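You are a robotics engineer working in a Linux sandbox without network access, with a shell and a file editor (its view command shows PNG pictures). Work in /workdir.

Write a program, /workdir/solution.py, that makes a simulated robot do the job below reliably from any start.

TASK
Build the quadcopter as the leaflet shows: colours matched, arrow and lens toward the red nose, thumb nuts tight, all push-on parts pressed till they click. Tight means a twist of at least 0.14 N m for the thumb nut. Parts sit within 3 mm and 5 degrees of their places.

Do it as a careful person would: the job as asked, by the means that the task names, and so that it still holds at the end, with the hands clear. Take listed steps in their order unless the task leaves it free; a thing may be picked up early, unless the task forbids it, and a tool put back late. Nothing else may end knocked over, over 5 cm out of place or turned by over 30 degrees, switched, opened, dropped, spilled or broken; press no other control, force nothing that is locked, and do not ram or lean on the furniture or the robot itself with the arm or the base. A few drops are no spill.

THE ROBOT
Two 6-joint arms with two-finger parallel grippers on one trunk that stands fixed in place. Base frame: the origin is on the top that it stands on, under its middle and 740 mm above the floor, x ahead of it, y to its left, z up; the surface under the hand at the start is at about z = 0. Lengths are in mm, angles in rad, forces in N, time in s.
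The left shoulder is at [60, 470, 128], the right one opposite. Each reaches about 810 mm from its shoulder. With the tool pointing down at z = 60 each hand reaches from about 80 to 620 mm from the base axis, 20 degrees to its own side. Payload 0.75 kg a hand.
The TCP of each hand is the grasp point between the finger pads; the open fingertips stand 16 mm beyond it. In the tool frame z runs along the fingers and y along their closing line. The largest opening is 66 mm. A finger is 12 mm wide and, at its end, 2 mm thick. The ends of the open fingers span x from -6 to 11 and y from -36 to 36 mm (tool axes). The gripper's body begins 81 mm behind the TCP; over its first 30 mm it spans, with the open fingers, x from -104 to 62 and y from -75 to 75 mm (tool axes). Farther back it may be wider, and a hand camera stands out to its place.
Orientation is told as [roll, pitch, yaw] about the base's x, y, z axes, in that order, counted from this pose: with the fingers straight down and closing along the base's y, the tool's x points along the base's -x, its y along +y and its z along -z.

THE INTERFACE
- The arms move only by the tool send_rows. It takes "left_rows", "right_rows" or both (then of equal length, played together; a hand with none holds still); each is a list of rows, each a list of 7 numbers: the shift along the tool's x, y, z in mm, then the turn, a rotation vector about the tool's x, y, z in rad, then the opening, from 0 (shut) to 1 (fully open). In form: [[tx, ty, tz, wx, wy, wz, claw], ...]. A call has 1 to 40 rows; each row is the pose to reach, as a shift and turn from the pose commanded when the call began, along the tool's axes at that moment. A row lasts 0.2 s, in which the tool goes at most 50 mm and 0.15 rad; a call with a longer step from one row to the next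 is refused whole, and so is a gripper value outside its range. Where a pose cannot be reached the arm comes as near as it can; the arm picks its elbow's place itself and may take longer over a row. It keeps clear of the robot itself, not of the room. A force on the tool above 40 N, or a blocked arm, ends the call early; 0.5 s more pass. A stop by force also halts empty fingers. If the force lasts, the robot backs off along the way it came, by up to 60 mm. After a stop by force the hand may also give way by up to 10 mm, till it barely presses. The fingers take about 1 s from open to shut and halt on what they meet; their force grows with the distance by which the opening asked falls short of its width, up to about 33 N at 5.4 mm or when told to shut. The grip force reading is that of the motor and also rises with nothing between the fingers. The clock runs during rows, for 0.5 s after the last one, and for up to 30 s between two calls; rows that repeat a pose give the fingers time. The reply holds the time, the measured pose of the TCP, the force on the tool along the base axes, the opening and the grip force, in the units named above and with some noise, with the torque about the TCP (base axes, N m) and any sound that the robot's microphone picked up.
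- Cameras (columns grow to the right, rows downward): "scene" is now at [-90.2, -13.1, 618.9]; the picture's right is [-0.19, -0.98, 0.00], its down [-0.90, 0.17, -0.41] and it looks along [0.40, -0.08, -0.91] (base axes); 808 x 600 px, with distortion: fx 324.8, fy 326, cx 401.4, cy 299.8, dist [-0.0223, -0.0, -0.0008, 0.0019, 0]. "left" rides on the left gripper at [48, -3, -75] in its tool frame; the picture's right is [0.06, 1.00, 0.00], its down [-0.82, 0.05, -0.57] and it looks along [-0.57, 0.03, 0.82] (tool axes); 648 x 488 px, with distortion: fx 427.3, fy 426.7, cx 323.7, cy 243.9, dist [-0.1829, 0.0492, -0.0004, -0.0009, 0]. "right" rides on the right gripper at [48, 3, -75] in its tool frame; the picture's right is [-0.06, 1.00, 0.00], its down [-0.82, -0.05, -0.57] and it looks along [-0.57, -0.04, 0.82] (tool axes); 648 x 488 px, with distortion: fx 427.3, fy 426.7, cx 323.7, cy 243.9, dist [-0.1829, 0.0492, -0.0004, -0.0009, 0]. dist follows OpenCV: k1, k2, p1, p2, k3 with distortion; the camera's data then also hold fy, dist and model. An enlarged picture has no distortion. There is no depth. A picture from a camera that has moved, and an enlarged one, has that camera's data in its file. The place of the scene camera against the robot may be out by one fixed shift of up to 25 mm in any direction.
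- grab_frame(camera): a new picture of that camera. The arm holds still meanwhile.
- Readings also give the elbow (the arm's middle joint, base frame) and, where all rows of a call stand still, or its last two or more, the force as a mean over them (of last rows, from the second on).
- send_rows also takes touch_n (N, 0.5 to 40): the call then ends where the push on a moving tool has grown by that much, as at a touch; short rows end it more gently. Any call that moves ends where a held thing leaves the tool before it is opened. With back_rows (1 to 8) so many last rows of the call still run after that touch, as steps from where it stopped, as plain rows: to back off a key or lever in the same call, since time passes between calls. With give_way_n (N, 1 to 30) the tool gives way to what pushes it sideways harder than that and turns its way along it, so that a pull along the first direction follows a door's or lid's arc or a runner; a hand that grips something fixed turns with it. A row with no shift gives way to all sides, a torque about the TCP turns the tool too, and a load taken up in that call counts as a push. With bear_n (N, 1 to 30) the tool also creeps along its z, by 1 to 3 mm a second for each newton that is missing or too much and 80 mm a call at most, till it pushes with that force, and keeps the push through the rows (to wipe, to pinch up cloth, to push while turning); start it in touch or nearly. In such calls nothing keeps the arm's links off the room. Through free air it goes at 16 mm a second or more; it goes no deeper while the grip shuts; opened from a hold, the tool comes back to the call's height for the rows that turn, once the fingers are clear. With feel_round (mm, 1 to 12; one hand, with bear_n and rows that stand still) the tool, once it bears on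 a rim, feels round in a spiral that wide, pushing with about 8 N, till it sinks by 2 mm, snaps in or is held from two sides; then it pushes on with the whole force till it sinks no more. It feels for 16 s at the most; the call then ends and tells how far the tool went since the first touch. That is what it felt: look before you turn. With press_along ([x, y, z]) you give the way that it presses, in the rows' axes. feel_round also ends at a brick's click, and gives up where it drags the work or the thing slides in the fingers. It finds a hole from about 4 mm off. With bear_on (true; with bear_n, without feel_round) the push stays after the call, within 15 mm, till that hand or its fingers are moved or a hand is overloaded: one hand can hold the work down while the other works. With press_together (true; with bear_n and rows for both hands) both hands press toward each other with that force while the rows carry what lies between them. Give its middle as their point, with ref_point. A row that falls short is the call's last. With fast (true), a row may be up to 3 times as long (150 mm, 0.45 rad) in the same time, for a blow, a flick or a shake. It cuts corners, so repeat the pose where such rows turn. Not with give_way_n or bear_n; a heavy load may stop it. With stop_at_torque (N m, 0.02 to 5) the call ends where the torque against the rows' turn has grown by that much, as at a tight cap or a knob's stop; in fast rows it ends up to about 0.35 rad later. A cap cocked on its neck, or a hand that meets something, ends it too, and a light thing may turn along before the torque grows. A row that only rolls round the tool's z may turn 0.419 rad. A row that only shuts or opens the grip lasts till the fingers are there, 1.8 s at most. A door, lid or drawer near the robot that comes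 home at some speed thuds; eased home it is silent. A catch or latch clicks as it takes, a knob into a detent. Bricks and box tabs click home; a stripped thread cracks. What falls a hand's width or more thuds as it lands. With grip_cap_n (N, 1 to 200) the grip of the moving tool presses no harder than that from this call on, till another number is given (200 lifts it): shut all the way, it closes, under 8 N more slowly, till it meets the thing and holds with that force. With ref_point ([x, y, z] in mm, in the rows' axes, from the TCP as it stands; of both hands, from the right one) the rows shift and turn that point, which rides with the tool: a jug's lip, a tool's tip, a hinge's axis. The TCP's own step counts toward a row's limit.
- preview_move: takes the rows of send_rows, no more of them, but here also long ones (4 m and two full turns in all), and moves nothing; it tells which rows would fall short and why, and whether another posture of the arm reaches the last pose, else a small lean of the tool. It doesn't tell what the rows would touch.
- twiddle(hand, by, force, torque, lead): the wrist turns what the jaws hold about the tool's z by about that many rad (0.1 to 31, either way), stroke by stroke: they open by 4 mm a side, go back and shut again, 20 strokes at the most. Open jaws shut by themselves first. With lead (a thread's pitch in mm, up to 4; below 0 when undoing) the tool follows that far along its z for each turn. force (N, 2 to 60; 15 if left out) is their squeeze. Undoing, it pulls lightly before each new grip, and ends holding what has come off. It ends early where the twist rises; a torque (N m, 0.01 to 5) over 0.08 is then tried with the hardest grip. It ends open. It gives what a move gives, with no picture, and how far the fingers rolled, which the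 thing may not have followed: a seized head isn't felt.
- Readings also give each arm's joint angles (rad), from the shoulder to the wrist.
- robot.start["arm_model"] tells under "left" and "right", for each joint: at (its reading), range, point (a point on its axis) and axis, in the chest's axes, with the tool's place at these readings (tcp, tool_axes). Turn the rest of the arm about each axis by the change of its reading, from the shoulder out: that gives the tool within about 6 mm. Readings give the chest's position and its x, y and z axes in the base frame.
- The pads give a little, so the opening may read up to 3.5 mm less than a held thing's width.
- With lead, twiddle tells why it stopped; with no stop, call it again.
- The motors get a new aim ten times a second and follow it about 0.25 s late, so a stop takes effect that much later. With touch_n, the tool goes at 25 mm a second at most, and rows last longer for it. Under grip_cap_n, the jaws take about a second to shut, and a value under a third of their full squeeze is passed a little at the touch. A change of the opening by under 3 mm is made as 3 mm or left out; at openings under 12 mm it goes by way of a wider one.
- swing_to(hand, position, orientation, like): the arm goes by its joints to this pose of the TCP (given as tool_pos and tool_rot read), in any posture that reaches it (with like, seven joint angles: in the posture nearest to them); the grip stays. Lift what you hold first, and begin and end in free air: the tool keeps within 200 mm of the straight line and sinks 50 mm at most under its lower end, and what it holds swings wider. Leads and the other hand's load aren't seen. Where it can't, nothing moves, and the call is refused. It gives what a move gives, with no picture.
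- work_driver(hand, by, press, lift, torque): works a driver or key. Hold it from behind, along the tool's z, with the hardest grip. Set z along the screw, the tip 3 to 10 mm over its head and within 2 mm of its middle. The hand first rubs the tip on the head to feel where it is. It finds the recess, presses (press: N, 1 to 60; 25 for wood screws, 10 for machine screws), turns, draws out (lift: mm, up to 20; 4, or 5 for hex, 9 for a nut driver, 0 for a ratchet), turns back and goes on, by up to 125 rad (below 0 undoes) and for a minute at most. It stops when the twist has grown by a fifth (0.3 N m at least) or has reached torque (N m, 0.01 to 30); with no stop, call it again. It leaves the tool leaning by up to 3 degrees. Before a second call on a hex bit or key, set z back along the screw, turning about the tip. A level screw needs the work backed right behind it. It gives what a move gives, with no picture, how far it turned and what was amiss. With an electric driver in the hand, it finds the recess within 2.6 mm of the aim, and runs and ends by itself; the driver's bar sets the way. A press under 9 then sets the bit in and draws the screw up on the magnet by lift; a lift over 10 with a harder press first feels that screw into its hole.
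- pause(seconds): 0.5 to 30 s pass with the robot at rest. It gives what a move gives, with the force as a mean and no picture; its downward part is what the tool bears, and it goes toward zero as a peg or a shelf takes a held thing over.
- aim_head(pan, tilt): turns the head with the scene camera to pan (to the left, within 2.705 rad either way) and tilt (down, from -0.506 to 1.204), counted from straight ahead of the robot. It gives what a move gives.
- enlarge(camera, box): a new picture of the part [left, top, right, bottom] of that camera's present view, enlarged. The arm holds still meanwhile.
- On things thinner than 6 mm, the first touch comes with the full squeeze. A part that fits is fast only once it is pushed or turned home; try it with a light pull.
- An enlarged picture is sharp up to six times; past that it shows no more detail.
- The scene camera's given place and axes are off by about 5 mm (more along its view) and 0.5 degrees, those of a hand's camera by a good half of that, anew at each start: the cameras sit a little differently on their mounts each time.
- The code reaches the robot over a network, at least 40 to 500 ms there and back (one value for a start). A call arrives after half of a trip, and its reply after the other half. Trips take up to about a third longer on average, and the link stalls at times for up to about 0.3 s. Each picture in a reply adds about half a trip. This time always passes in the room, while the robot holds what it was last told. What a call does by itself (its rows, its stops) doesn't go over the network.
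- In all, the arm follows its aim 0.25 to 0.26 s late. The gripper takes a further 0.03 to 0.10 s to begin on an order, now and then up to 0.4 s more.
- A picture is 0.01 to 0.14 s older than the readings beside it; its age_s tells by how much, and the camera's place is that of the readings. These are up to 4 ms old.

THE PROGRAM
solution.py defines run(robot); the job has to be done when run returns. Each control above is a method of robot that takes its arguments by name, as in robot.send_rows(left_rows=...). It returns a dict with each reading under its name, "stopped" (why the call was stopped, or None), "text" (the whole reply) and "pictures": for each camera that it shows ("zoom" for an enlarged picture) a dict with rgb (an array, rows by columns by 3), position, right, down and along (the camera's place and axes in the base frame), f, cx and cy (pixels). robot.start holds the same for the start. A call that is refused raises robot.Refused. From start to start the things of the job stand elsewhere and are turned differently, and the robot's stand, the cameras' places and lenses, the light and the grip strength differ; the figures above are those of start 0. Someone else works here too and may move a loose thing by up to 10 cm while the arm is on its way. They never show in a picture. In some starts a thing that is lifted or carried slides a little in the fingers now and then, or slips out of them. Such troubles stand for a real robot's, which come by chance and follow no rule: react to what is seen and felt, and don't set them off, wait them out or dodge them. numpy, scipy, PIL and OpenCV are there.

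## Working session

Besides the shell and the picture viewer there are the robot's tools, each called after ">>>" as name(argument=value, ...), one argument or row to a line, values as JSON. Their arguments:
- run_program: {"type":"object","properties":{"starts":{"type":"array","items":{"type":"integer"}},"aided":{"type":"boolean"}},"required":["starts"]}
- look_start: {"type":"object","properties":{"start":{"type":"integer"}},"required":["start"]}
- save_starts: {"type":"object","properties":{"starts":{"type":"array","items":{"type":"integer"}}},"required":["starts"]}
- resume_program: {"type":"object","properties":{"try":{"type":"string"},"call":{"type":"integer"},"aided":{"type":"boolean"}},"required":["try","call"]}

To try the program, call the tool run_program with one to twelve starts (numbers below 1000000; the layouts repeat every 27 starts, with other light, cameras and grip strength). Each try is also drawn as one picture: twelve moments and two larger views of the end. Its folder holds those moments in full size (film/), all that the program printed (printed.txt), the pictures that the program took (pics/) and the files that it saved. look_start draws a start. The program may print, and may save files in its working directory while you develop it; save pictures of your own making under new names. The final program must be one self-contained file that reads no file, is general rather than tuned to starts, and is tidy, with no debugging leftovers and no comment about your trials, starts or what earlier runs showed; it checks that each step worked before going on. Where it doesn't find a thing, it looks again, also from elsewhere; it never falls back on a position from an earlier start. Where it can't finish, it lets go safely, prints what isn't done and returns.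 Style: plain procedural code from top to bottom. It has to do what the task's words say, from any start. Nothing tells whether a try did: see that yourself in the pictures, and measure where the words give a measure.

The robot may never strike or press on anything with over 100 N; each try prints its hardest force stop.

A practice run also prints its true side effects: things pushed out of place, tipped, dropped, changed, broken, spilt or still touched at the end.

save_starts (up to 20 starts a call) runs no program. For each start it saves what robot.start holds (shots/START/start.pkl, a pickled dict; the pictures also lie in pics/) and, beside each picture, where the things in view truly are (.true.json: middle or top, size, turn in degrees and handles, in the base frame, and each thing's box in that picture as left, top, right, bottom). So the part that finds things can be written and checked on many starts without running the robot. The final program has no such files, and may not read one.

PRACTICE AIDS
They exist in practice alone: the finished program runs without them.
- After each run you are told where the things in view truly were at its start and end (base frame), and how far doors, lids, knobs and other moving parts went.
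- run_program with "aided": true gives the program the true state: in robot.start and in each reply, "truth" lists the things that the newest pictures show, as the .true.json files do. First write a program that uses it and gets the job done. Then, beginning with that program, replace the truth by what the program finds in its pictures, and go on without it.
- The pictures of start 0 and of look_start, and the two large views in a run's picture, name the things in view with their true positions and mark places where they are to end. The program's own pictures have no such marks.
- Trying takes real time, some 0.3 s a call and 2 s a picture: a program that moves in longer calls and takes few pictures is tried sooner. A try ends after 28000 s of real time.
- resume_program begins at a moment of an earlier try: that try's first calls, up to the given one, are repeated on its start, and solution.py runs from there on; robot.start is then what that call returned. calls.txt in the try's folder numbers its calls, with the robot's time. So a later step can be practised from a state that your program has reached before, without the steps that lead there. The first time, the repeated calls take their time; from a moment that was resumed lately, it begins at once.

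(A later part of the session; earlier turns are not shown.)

View /tmp/m.png

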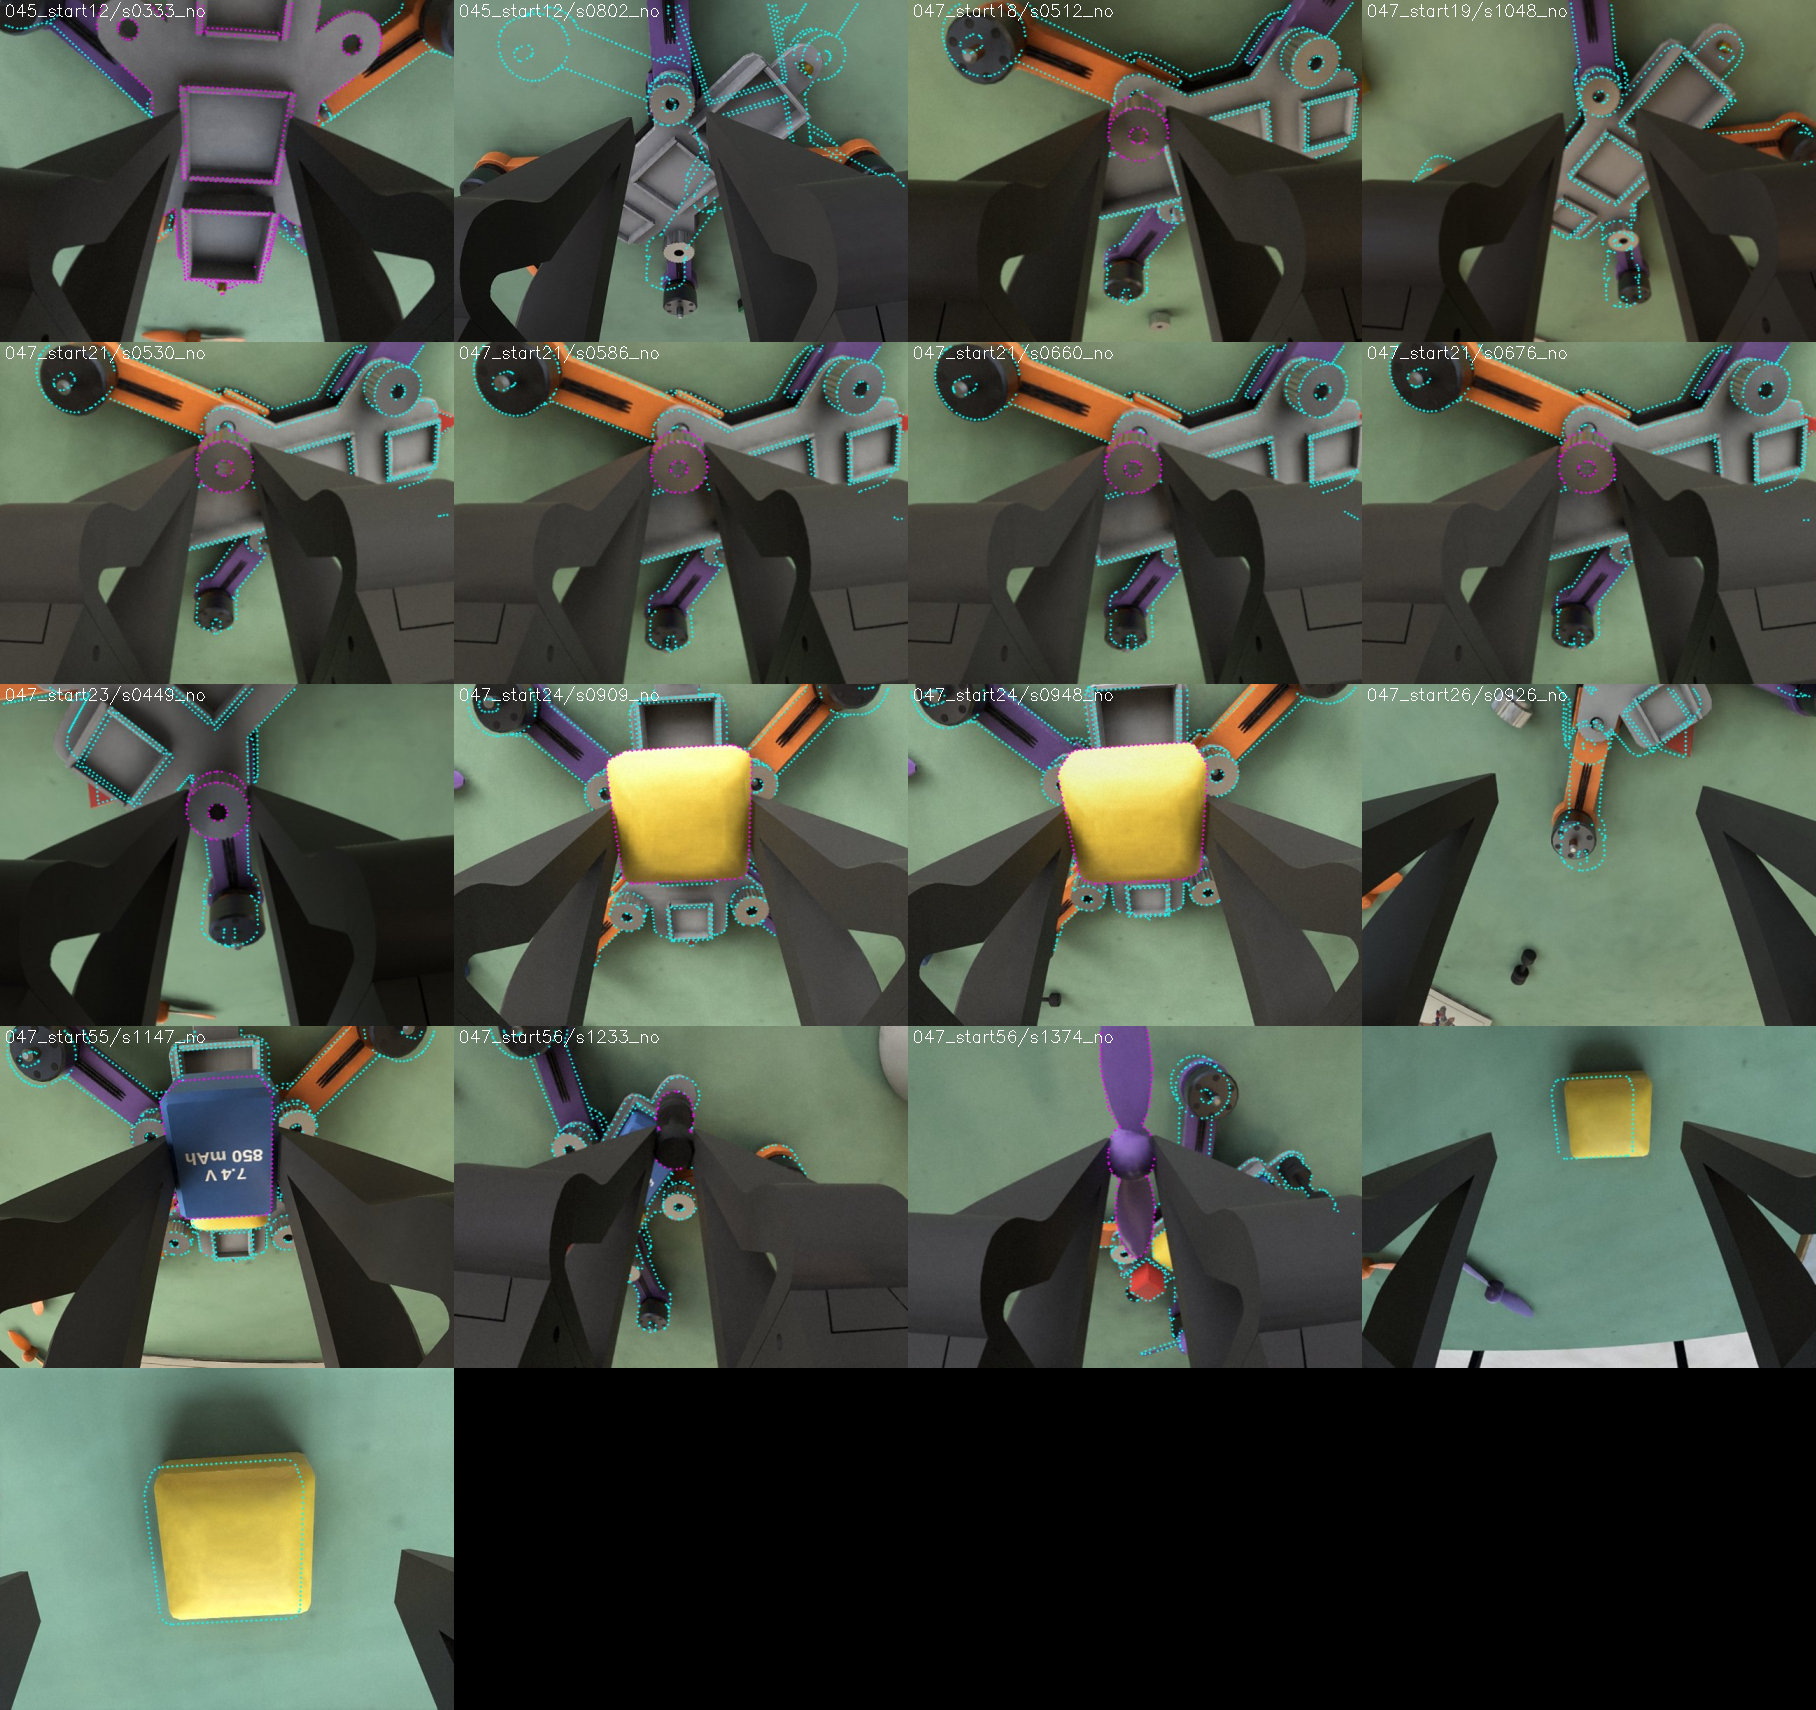

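```bash
cd /workdir/dev; wc -l src.py; sed -n 1,520p src.py
```

```text
2102 src.py
"""Builds the quadcopter of the leaflet with two arms, guided by the hand cameras.

Poses are 4 x 4 matrices, lengths are in mm. Every part is modelled as a few convex solids whose
outlines are fitted to the pictures; the same fits teach how far the arms lie off their readings.
"""
from itertools import product

import cv2
import numpy as np
from scipy.ndimage import gaussian_filter1d
from scipy.spatial import ConvexHull
from scipy.spatial.transform import Rotation

PI = np.pi
UP = np.array([0.0, 0.0, 1.0])
HANDS = ("left", "right")
inv = np.linalg.inv
norm = np.linalg.norm


# ---------------------------------------------------------------- poses

def shift(x, y=0.0, z=0.0):
    pose = np.eye(4)
    pose[:3, 3] = x if np.ndim(x) else (x, y, z)
    return pose


def turn(x, y=0.0, z=0.0):
    pose = np.eye(4)
    pose[:3, :3] = cv2.Rodrigues(np.array(x if np.ndim(x) else (x, y, z), float))[0]
    return pose


def turn_of(pose):
    return Rotation.from_matrix(pose[:3, :3]).as_rotvec()


def apply(pose, points):
    return np.asarray(points, float) @ pose[:3, :3].T + pose[:3, 3]


def nudged(pose, step):
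    """The pose shifted by step[:3] and turned about its own origin by step[3:], in base axes."""
    out = turn(step[3:]) @ pose
    out[:3, 3] = pose[:3, 3] + step[:3]
    return out


def gap(pose, goal):
    """The step that nudges pose into goal."""
    return np.r_[goal[:3, 3] - pose[:3, 3], turn_of(goal @ inv(pose))]


def yaw_of(pose):
    return np.arctan2(pose[1, 0] - pose[0, 1], pose[0, 0] + pose[1, 1])


def wrapped(angle, period=2 * PI):
    return (angle + period / 2) % period - period / 2


def unit(vectors):
    return vectors / np.maximum(norm(vectors, axis=-1, keepdims=True), 1e-9)


def level(vector):
    return unit(vector * (1, 1, 0))


# ---------------------------------------------------------------- shapes

def solid(points, colour):
    """A convex solid: its corners, face planes and edges (two ends and two face normals each)."""
    points = np.array(points, float)
    hull = ConvexHull(points)
    planes, face = np.unique(np.round(hull.equations, 4) + 0.0, axis=0, return_inverse=True)
    edges = [np.r_[points[tri[k - 1]], points[tri[k - 2]], hull.equations[i, :3], hull.equations[j, :3]]
             for i, tri in enumerate(hull.simplices) for k, j in enumerate(hull.neighbors[i])
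             if j > i and face[i] != face[j]]
    middle = (points.min(0) + points.max(0)) / 2
    return dict(points=points, planes=planes, edges=np.array(edges), colour=colour,
                middle=middle, radius=norm(points - middle, axis=1).max())


def depth_in(solids, points):
    """How deep the deepest of the points lies in the solids; negative: about how far outside."""
    return max(-(points @ s["planes"][:, :3].T + s["planes"][:, 3]).max(1).min() for s in solids)


def block(x0, x1, y0, y1, z0, z1, bevel=0.0):
    low, high = np.array([x0, y0, z0], float), np.array([x1, y1, z1], float)
    signs = np.array([(i, j, k) for i in (-1, 1) for j in (-1, 1) for k in (-1, 1)])
    return np.vstack([(low + high) / 2 + signs * ((high - low) / 2 - bevel * (1 - axis)) for axis in np.eye(3)])


def lathe(profile, x=0.0, y=0.0, sides=20):
    angles = np.arange(sides) * 2 * PI / sides
    return np.array([(x + r * np.cos(a), y + r * np.sin(a), z) for r, z in profile for a in angles])


def drum(r, z0, z1, x=0.0, y=0.0, bevel=0.0):
    return lathe([(r - bevel, z0), (r, z0 + bevel), (r, z1 - bevel), (r - bevel, z1)], x, y)


def slab(corners, z0, z1):
    return np.array([(x, s * y, z) for x, y in corners for s in (-1, 1) for z in (z0, z1)])


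# ---------------------------------------------------------------- colours

MAT_RGB = np.array([126.0, 150.0, 123.0])
# hue and its tolerance (degrees), range of saturation, range of brightness
HUES = dict(orange=(-33, 20, 0.11, 1, 25, 300), red=(-2, 15, 0.15, 1, 25, 300), yellow=(-70, 22, 0.11, 1, 40, 300),
            purple=(64, 30, 0.07, 1, 20, 300), blue=(122, 25, 0.10, 1, 20, 300), green=(-146, 25, 0.15, 1, 20, 300),
            mat=(-130, 32, 0.045, 0.16, 45, 300), black=(0, 999, -1, 0.12, -50, 78), grey=(0, 75, -1, 0.12, 60, 300),
            white=(0, 999, -1, 0.07, 150, 300))
DARK = ["black", "finger"]


def ramp(value, width):
    return np.clip(0.5 + value / width, 0, 1)


def likeness(rgb, colour):
    """How well (0 to 1) white-balanced pixels match a named colour."""
    hue, tolerance, sat_low, sat_high, dim, bright = HUES[colour]
    total = rgb.sum(-1)
    u, v = (rgb[..., 0] - rgb[..., 1]) / (total + 30), (rgb[..., 2] - rgb[..., 1]) / (total + 30)
    sat = np.hypot(u, v)
    like = ramp(tolerance - np.abs(wrapped(np.degrees(np.arctan2(v, u)) - hue, 360)), 12)
    if colour == "grey":
        like = ramp(u + v + 0.06, 0.05)
    return (like * ramp(sat - sat_low, 0.04) * ramp(sat_high - sat, 0.04)
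            * ramp(total / 3 - dim, 24) * ramp(bright - total / 3, 24))


def white_balance(rgb):
    """Gains that bring the mat in a picture to its usual colour."""
    pixels = rgb[::4, ::4].reshape(-1, 3)
    red, green, blue = pixels.T
    mat = pixels[(green > 60) & (green > 1.03 * red) & (green < 1.45 * red) & (green > 1.07 * blue) & (green < 1.6 * blue)]
    return (MAT_RGB / np.median(mat, 0) if len(mat) > 200 else np.ones(3)).astype(np.float32)


# ---------------------------------------------------------------- seeing

def picture(raw):
    """A camera picture with its lens data."""
    rgb = raw["rgb"].astype(np.float32)
    return dict(rgb=rgb, f=raw["f"], fy=raw.get("fy", raw["f"]), cx=raw["cx"], cy=raw["cy"],
                dist=np.array(raw.get("dist", np.zeros(5)), float), gain=white_balance(rgb))


def to_pixels(pic, rays):
    """Pixel positions of rays given as (x / z, y / z) in the camera's frame."""
    x, y = rays[..., 0], rays[..., 1]
    k1, k2, p1, p2, _ = pic["dist"]
    r2 = x * x + y * y
    radial = 1 + r2 * (k1 + r2 * k2)
    return np.stack([pic["cx"] + pic["f"] * (x * radial + 2 * p1 * x * y + p2 * (r2 + 2 * x * x)),
                     pic["cy"] + pic["fy"] * (y * radial + 2 * p2 * x * y + p1 * (r2 + 2 * y * y))], -1)


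def to_rays(pic, pixels):
    lens = np.array([[pic["f"], 0, pic["cx"]], [0, pic["fy"], pic["cy"]], [0, 0, 1]])
    return cv2.undistortPoints(np.array(pixels, float).reshape(-1, 1, 2), lens, pic["dist"]).reshape(-1, 2)


def in_frame(pic, pixels, margin):
    rows, cols = pic["rgb"].shape[:2]
    return ((pixels > margin) & (pixels < (cols - 1 - margin, rows - 1 - margin))).all(-1)


def first_hits(things, rays):
    """Depth and running number of the first solid on each ray, and how squarely it is met.

    The things are pairs of solids and their pose in the camera's frame.
    """
    depth, which, facing = np.full(len(rays), np.inf), np.full(len(rays), -1), np.ones(len(rays))
    rays, number = np.c_[rays, np.ones(len(rays))], 0
    square = (rays * rays).sum(1)
    for solids, pose in things:
        eye, ways = inv(pose)[:3, 3], rays @ pose[:3, :3]
        for s in solids:
            to_middle = s["middle"] - eye
            near = np.flatnonzero(to_middle @ to_middle - (ways @ to_middle) ** 2 / square < s["radius"] ** 2)
            if len(near):
                slope = ways[near] @ s["planes"][:, :3].T
                t = -(s["planes"][:, :3] @ eye + s["planes"][:, 3]) / np.where(slope == 0, 1e-12, slope)
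                entries, leave = np.where(slope < 0, t, 0), np.where(slope < 0, np.inf, t).min(1)
                enter = entries.max(1)
                hit = (enter < leave) & (enter < depth[near])
                depth[near[hit]], which[near[hit]] = enter[hit], number
                facing[near[hit]] = -slope[hit, entries[hit].argmax(1)]
            number += 1
    return depth, which, facing / np.sqrt(square)


def outline(pic, solids, pose, others=(), step=5.0):
    """Visible points on the solids' outlines, about step pixels apart; poses are in the camera's frame."""
    eye = inv(pose)[:3, 3]
    edges = np.vstack([s["edges"] for s in solids])
    owner = np.repeat(np.arange(len(solids)), [len(s["edges"]) for s in solids])
    sight = edges[:, :3] - eye
    rim = ((sight * edges[:, 6:9]).sum(1) > 0) != ((sight * edges[:, 9:]).sum(1) > 0)
    a, b = apply(pose, edges[:, :3]), apply(pose, edges[:, 3:6])
    rim &= (a[:, 2] > 8) & (b[:, 2] > 8)
    edges, owner, a, b = edges[rim], owner[rim], a[rim], b[rim]
    along = b[:, :2] / b[:, 2:] - a[:, :2] / a[:, 2:]
    length = np.minimum(norm(along, axis=1) * pic["f"], 1500)
    ends = np.cumsum(length)
    marks = np.arange(step / 2, length.sum(), step)
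    i = np.searchsorted(ends, marks)
    points = edges[i, 3:6] + (edges[i, :3] - edges[i, 3:6]) * ((ends[i] - marks) / length[i])[:, None]
    seen = apply(pose, points)
    rays, owner = seen[:, :2] / seen[:, 2:], owner[i]
    normals = unit(along[i, ::-1] * (1, -1))
    centres = apply(pose, [s["points"].mean(0) for s in solids])[owner]
    outward = (normals * (seen[:, 2:] * rays - centres[:, :2] + rays * (centres[:, 2:] - seen[:, 2:]))).sum(1)
    normals *= np.sign(outward)[:, None]
    keep = in_frame(pic, to_pixels(pic, rays), 4) & (norm(rays, axis=1) < 1.3)
    points, rays, normals, owner, depth = points[keep], rays[keep], normals[keep], owner[keep], seen[keep, 2]
    things = [(solids, pose), *others]
    colours = np.array([s["colour"] for group, _ in things for s in group] + ["mat"])
    hit_depth, hit, facing = (column.reshape(3, -1) for column in
                              first_hits(things, np.vstack([rays + normals * d / pic["f"] for d in (-0.7, 2.0, -3.5)])))
    inner, outer = colours[hit[:2]]
    keep = (hit[0] == owner) & (inner != outer) & (hit_depth[1] > depth * (1 - 8 / pic["f"]) - 1)
    keep &= (inner != "vague") & (inner != "side") & (outer != "vague") & ~(np.isin(inner, DARK) & np.isin(outer, DARK))
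    return dict(points=points[keep], rays=rays[keep], normals=normals[keep], inner=inner[keep], outer=outer[keep],
                mirroring=ramp(0.33 - facing[2, keep], 0.2))


def edge_candidates(pic, rim, reach):
    """Up to four likely edges across each outline point: their offsets in pixels and their merits."""
    offsets = np.arange(-reach - 4, reach + 5)
    line = rim["rays"][:, None] + rim["normals"][:, None] * offsets[:, None] / pic["f"]
    sideways = rim["normals"][:, None, ::-1] * (1, -1) / pic["f"]
    profile = 0
    for k in (-1.2, 0, 1.2):
        pixels = to_pixels(pic, line + k * sideways).astype(np.float32)
        profile = profile + cv2.remap(pic["rgb"], pixels, None, cv2.INTER_CUBIC, borderMode=cv2.BORDER_REPLICATE) / 3
    slope = norm(gaussian_filter1d(profile, 0.9, axis=1, order=1), axis=2)
    inner, outer = np.ones((2, *slope.shape))
    for colour in set(rim["inner"]) & set(HUES):
        rows = rim["inner"] == colour
        like = likeness(profile[rows] * pic["gain"], colour)
        inner[rows] = np.maximum(0.08 + 0.92 * like, 0.8 * rim["mirroring"][rows, None])
        outer[rows] = 1 - 0.92 * like
    for colour in set(rim["outer"]) & set(HUES):
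        rows = rim["outer"] == colour
        like = likeness(profile[rows] * pic["gain"], colour)
        outer[rows] *= 0.4 + 0.6 * like
        inner[rows] *= 1 - 0.6 * like * (rim["inner"][rows, None] != "steel")
    before, here, after = slope[:, 3:-5], slope[:, 4:-4], slope[:, 5:-3]
    merit = ((here >= before) & (here > after)) * here ** 2 / (here ** 2 + 6.0 ** 2)
    merit = merit * np.maximum(inner[:, 1:-7], inner[:, 2:-6]) * np.maximum(outer[:, 7:-1], outer[:, 6:-2])
    merit *= np.sqrt(here / np.maximum(cv2.dilate(here, np.ones((1, 9))), 1e-6))
    place = offsets[4:-4] + np.clip((after - before) / (2 * (2 * here - before - after) + 1e-6), -0.5, 0.5)
    best = np.argsort(-merit, axis=1)[:, :4]
    return np.take_along_axis(place, best, 1), np.take_along_axis(merit, best, 1)


def edge_slopes(view, pose, points, normals, focal):
    """The outline points' rays, their pixels per mm, and how a nudge of the pose moves them across their edges."""
    seen = apply(view @ pose, points)
    rays, scale = seen[:, :2] / seen[:, 2:], focal / seen[:, 2]
    pull = (np.c_[normals, -(normals * rays).sum(1)] * scale[:, None]) @ view[:3, :3]
    return rays, scale, np.c_[pull, np.cross(points @ pose[:3, :3].T, pull)]


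def fit(pics, camera, solids, pose, spread, others=(), reaches=(14, 6, 3), axes=None, prior=None):
    """Moves pose till the solids' outlines lie on the pictures' edges.

    spread tells how far (mm, rad, along axes) the pose may be from prior. Returns the pose, the share of
    the outline that was found, the number of outline points and the information matrix of the pictures.
    """
    prior = pose if prior is None else prior
    basis = np.kron(np.eye(2), np.eye(3) if axes is None else axes[:3, :3])
    stiffness = basis @ np.diag(1 / np.square(spread)) @ basis.T
    view = inv(camera)
    others = [(group, view @ place) for group, place in others]
    for reach in reaches:
        columns = []
        for pic in pics:
            rim = outline(pic, solids, view @ pose, others, 7.0 if reach > 6 else 4.0)
            if len(rim["rays"]):
                columns.append((rim["points"], rim["rays"], rim["normals"], np.full(len(rim["rays"]), pic["f"]),
                                np.isin(rim["inner"], list(HUES)), *edge_candidates(pic, rim, reach)))
        if sum(len(c[0]) for c in columns) < 8:
            return pose, 0.0, 0, np.zeros((6, 6))
        points, rays, normals, focal, coloured, places, merits = (np.concatenate(c) for c in zip(*columns))
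        for width in np.geomspace(reach * 0.7, max(reach * 0.2, 0.8), 5):
            now, scale, slopes = edge_slopes(view, pose, points, normals, focal)
            misses = places - (((now - rays) * normals).sum(1) * focal)[:, None]
            weights = merits / (1 + misses ** 2 / (width ** 2 + (0.12 * scale[:, None]) ** 2)) ** 2
            best = weights.argmax(1)[:, None]
            miss, found = np.take_along_axis(misses, best, 1)[:, 0], np.take_along_axis(weights, best, 1)[:, 0]
            weight = found / (0.16 + (0.08 * scale) ** 2 + 0.1 * width ** 2) * min(1, 60 / len(points))
            information = slopes.T * weight @ slopes
            pose = nudged(pose, np.linalg.solve(information + stiffness,
                                                slopes.T * weight @ miss + stiffness @ gap(pose, prior)))
    return pose, float(np.average(np.minimum(found * 2, 1), weights=0.2 + coloured)), len(found), information


# ---------------------------------------------------------------- the arms

SHOULDER = dict(left=np.array([60.0, 470.0, 128.0]), right=np.array([60.0, -470.0, 128.0]))
UPPER_ARM, FOREARM, WRIST_TO_TCP = np.array([59.55, 0.0, 300.0]), 300.0, 200.0
FINGERS_DOWN = np.diag([-1.0, 1.0, -1.0, 1.0])
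JOINT_AXES = np.array([UP, (0, 1, 0), (0, 1, 0), UP, (0, 1, 0), UP])
JOINT_LOW = np.array([-3.05, -1.81, 0.04, -3.05, -1.83, -3.05])
JOINT_HIGH = np.array([3.05, 1.22, 3.10, 3.05, 2.19, 3.05])


def links(hand, joints):
    """The frames after each of the six joints, and then the tool's."""
    offsets = (SHOULDER[hand], (0, 0, 0), UPPER_ARM, FOREARM * UP, (0, 0, 0), (0, 0, 0))
    frames = [np.eye(4)]
    for offset, axis, angle in zip(offsets, JOINT_AXES, joints):
        frames.append(frames[-1] @ shift(offset) @ turn(axis * angle))
    return frames[1:] + [frames[-1] @ shift(0, 0, WRIST_TO_TCP)]


def jacobian(hand, joints):
    frames = links(hand, joints)
    axes = np.array([frame[:3, :3] @ axis for frame, axis in zip(frames, JOINT_AXES)])
    return np.c_[np.cross(axes, [frames[6][:3, 3] - frame[:3, 3] for frame in frames[:6]]), axes].T


def joints_for(hand, tool):
    """The joint angles (elbow up) that put the tool there; the arm stretched out if it is too far."""
    x, y, z = tool[:3, 3] - WRIST_TO_TCP * tool[:3, 2] - SHOULDER[hand]
    upper, span = norm(UPPER_ARM), norm((x, y, z))
    bend = np.arccos(np.clip((span ** 2 - upper ** 2 - FOREARM ** 2) / (2 * upper * FOREARM), -1, 1))
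    lean = np.arctan2(np.hypot(x, y), z) - np.arctan2(FOREARM * np.sin(bend), upper + FOREARM * np.cos(bend))
    waist, crank = np.arctan2(y, x), np.arctan2(UPPER_ARM[0], UPPER_ARM[2])
    w = (turn(0, 0, waist) @ turn(0, lean + bend, 0)).T @ tool
    return np.array([waist, lean - crank, bend + crank, np.arctan2(w[1, 2], w[0, 2]),
                     np.arccos(np.clip(w[2, 2], -1, 1)), np.arctan2(w[2, 1], -w[2, 0])])


def lever(offset):
    """Carries a small shift and turn over to a point at this offset."""
    matrix = np.eye(6)
    matrix[:3, 3:] = np.cross(offset, np.eye(3))
    return matrix


def weight_levers(hand, joints):
    """The levers (in 100 mm) by which the hand's weight turns each joint."""
    return -(lever(-120 * links(hand, joints)[6][:3, 2]) @ jacobian(hand, joints))[2] / 100


# ---------------------------------------------------------------- the parts

STUD_CIRCLE, MOTOR_REACH, DECK_TOP = 48.0, 62.0, 21.0
CORNERS = [turn(0, 0, PI / 4 + k * PI / 2) for k in range(4)]
TRAYS = dict(controller=0.0, canopy=0.0, battery=-50.0, camera=47.0, antenna=-85.0)
CORNER_COLOURS = ("purple", "orange", "purple", "orange")
FINGER = [(9.25, -0.06, 15.75), (9.25, 1.49, 15.75), (-0.78, -0.06, 15.75), (-0.78, 1.49, 15.75),
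          (19.5, 5.7, -40.8), (19.5, 29.7, -40.8), (-28.7, 7.75, -60.8), (-28.7, 60, -60.8)]


def lobe(x0, x1, r, z0, z1):
    angles = np.arange(4) * PI / 6
    return slab([(x0, r), *zip(x1 + r * np.cos(angles), r * np.sin(angles))], z0, z1)


def rounded(x0, x1, y, corner, z0, z1):
    return slab([(x + side * corner * a, y - corner * b) for x, side in ((x0, 1), (x1, -1))
                 for a, b in ((0, 1), (0.3, 0.3), (1, 0))], z0, z1)


def fingers(opening, colour="finger"):
    return [solid([(x, side * (opening / 2 + y), z) for x, y, z in FINGER], colour) for side in (-1, 1)]


def body_shape(_):
    shape = [(slab([(29.8, 14), (14, 29.8), (-29.8, 14), (-14, 29.8)], 2.75, 8), "black"),
             (slab([(30.5, 12.8), (61.9, 12.8), (81.7, 0.01)], 3.5, 7.4), "red"), (drum(15, 0, 2.75), "vague")]
    for corner, colour in zip(CORNERS, CORNER_COLOURS):
        shape += [(apply(corner, points), name) for points, name in (
            (lobe(20, STUD_CIRCLE, 14, 3, 7.6), "black"),
            (block(33, 55, 9.4, 12.45, 8, 12, 0.6), colour), (block(33, 55, -12.45, -9.4, 8, 12, 0.6), colour),
            (lathe([(2.5, 8), (2.5, 27.8), (1.7, 28.8)], STUD_CIRCLE), "steel"))]
    return shape


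def arm_shape(colour):
    x = MOTOR_REACH
    return [(block(-10, x, -9.05, 9.05, 0, 9.05, 0.5), colour), (drum(14.2, 0, 9.05, x, 0, 0.5), colour),
            (drum(5, -8, 0, x, 0, 0.5), colour), (drum(11, 9.05, 13.1, x), "vague"),
            (drum(12.95, 13.1, 28.2, x, 0, 1.05), "black"), (lathe([(2.5, 28.2), (2.5, 34.5), (1.5, 36.2)], x), "steel"),
            (drum(3.08, 9.05, 9.07), "hole"), (block(20, x - 11, -2.6, 2.6, 9.05, 10.2), "vague")]


def deck_shape(_):
    shape = []
    for z0, z1, colour in ((3.6, 3.85, "grey"), (0, 3.6, "side")):
        shape += [(rounded(-74, 60, 22, 6, z0, z1), colour), (block(-22, 22, -28, 28, z0, z1), colour),
                  (lobe(50, 85, 10, z0, z1) * (-1, 1, 1), colour)]
        shape += [(apply(corner, lobe(20, STUD_CIRCLE, 10, z0, z1)), colour) for corner in CORNERS]
    shape += [(apply(corner, drum(3.12, 3.85, 4, STUD_CIRCLE)), "hole") for corner in CORNERS]
    for kind, length, width, top in (("controller", 17.9, 17.9, 8), ("camera", 12.9, 12.9, 8), ("battery", 22.9, 17.9, 14)):
        for k, (out, half) in enumerate([(length, width - 2.5), (width, length)] * 2):
            wall = shift(TRAYS[kind]) @ turn(0, 0, k * PI / 2)
            shape += [(apply(wall, block(out - 1.5, out, -half, half, 3.85, top - 0.05)), "side"),
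                      (apply(wall, block(out - 1.5, out, -half, half, top - 0.05, top)), "top")]
    return shape + [(lathe([(2.5, 3.85), (2.5, 10.6), (1.3, 12.4)], TRAYS["antenna"]), "yellow")]


def nut_shape(_):
    return [(drum(7, 0, 3), "side"), (drum(9.75, 3, 13), "steel"),
            (drum(9.63, 13, 13.02), "top"), (drum(2.9, 13.02, 13.04), "hole")]


def controller_shape(_):
    return [(block(-15, 15, -15, 15, 0, 8.8, 1), "black"), (block(-15, 15, -15, 15, 8.8, 13.2, 0.5), "green"),
            (slab([(12, 0.01), (2, 8.1)], 13.2, 13.3), "white"), (slab([(-8, 3), (2, 3)], 13.2, 13.3), "white")]


def canopy_shape(_):
    return [(np.vstack([rounded(-half, half, half, 3, z0, z1)
                        for half, z0, z1 in ((21, 0, 15.5), (17.6, 21, 21), (10.25, 24.2, 24.2))]), "yellow")]


def battery_shape(_):
    return [(block(-20, 20, -15, 15, 0, 26, 2), "blue")]


def camera_shape(_):
    lens = lathe([(6.4, 10), (6.4, 17.7), (4.8, 19.2)])
    return [(block(-10, 10, -10, 10, 0, 22, 1.2), "red"), (apply(shift(0, 0, 14) @ turn(0, PI / 2, 0), lens), "black")]


def antenna_shape(_):
    return [(drum(7.93, 0, 8.9, bevel=0.5), "black"), (drum(7.93, 8.9, 15.9, bevel=1.2), "black"),
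            (drum(2.1, 15.9, 36.3), "black"), (drum(6.83, 36.3, 46, bevel=1.1), "black")]


def propeller_shape(colour):
    twist = turn(0.36 if colour == "orange" else -0.36, 0, 0)
    blade = apply(shift(0, 0, 5.6) @ twist, slab([(6, 1.85), (14, 6.45), (27, 7.9), (41, 6.25), (50, 2.5)], -0.5, 0.5))
    hub = lathe([(7.45, 0), (7.45, 10.85), (6.9, 14.3), (4.75, 16.9), (0.5, 17.75)])
    return [(hub, colour), (blade, colour), (blade * (-1, -1, 1), colour)]


SHAPES = dict(body=body_shape, arm=arm_shape, deck=deck_shape, nut=nut_shape, controller=controller_shape,
              canopy=canopy_shape, battery=battery_shape, camera=camera_shape, antenna=antenna_shape,
              propeller=propeller_shape)
# kind, the colour that it is looked for by, how many there are
KIT = [("body", "red", 1), ("arm", "orange", 2), ("arm", "purple", 2), ("deck", "grey", 1), ("nut", "top", 4),
       ("controller", "green", 1), ("canopy", "yellow", 1), ("battery", "blue", 1), ("camera", "red", 1),
       ("antenna", "black", 1), ("propeller", "orange", 2), ("propeller", "purple", 2)]
# the turn about its z after which a part looks the same, where that is not a full one
SYMMETRY = dict(nut=0, antenna=0, canopy=PI / 2, battery=PI, propeller=PI)
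# the tilts at which a part rests on the table, the upright one first
TILTS = dict(arm=[-0.1], antenna=[0.0, PI / 2 + 0.035])


def resting(solids, tilt):
    """The pose of a part that lies on the table at this tilt, with its middle over the origin."""
    points = apply(tilt, np.vstack([s["points"] for s in solids]))
    return shift(-(points.min(0) + points.max(0)) * (0.5, 0.5, 0) - UP * points[:, 2].min()) @ tilt


def name_of(part):
    return (part["colour"] + " ") * (part["kind"] in ("arm", "propeller")) + part["kind"]


def middle_of(part):
    return apply(part["pose"], part["middle"])


def top_of(part):
    return max(s["points"][:, 2].max() for s in part["solids"])


def bulk(solids):
    points = np.vstack([s["points"] for s in solids])
    middle = (points.min(0) + points.max(0)) / 2
    return dict(solids=solids, middle=middle, radius=norm(points - middle, axis=1).max())


def new_part(kind, colour):
    solids = [solid(points, name) for points, name in SHAPES[kind](colour)]
    rests = [resting(solids, turn(0, tilt, 0)) for tilt in TILTS.get(kind, [0.0])]
    return dict(kind=kind, colour=colour, rests=rests, rest=rests[-1], place="table", pose=None, merit=0.0, failed=[],
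                last=np.array([250.0, 0, 0]), sought=False, **bulk(solids))


# ---------------------------------------------------------------- searching a picture

def silhouette(things, lens, size):
    """Paints solids, the highest last; gives the running number of the solid at each pixel, or -1."""
    canvas = np.full(size, -1, np.int16)
    for number, (points, _) in sorted(enumerate(things), key=lambda thing: thing[1][1]):
        cv2.fillConvexPoly(canvas, cv2.convexHull(np.round(lens(points) * 16).astype(np.int32)), number, cv2.LINE_8, 4)
    return canvas


def hidden_pixels(pic, things):
    """Where in the picture the things, given in the camera's frame, block the view."""
    mask = np.zeros(pic["rgb"].shape[:2], np.float32)
    rows, cols = np.mgrid[0:mask.shape[0]:4, 0:mask.shape[1]:4]
    hit = first_hits(things, to_rays(pic, np.c_[cols.ravel(), rows.ravel()]))[1] >= 0
    mask[::4, ::4] = hit.reshape(rows.shape)
    return cv2.dilate(mask, np.ones((11, 11)))


def colour_maps(rgb, colours):
    """For each colour, how well the pixels agree with it, from -1 to 1."""
    mat = likeness(rgb, "mat")
    plain = dict(hole=likeness(rgb, "black"), vague=0.5 + 0 * mat, side=0.7 - 0.4 * mat, steel=0.7 - 0.4 * mat)
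    return {c: 2 * (likeness(rgb, c) if c in HUES else plain.get(c, 1 - mat)).astype(np.float32) - 1 for c in colours}


def scan(shot, part, poses, reach):
```

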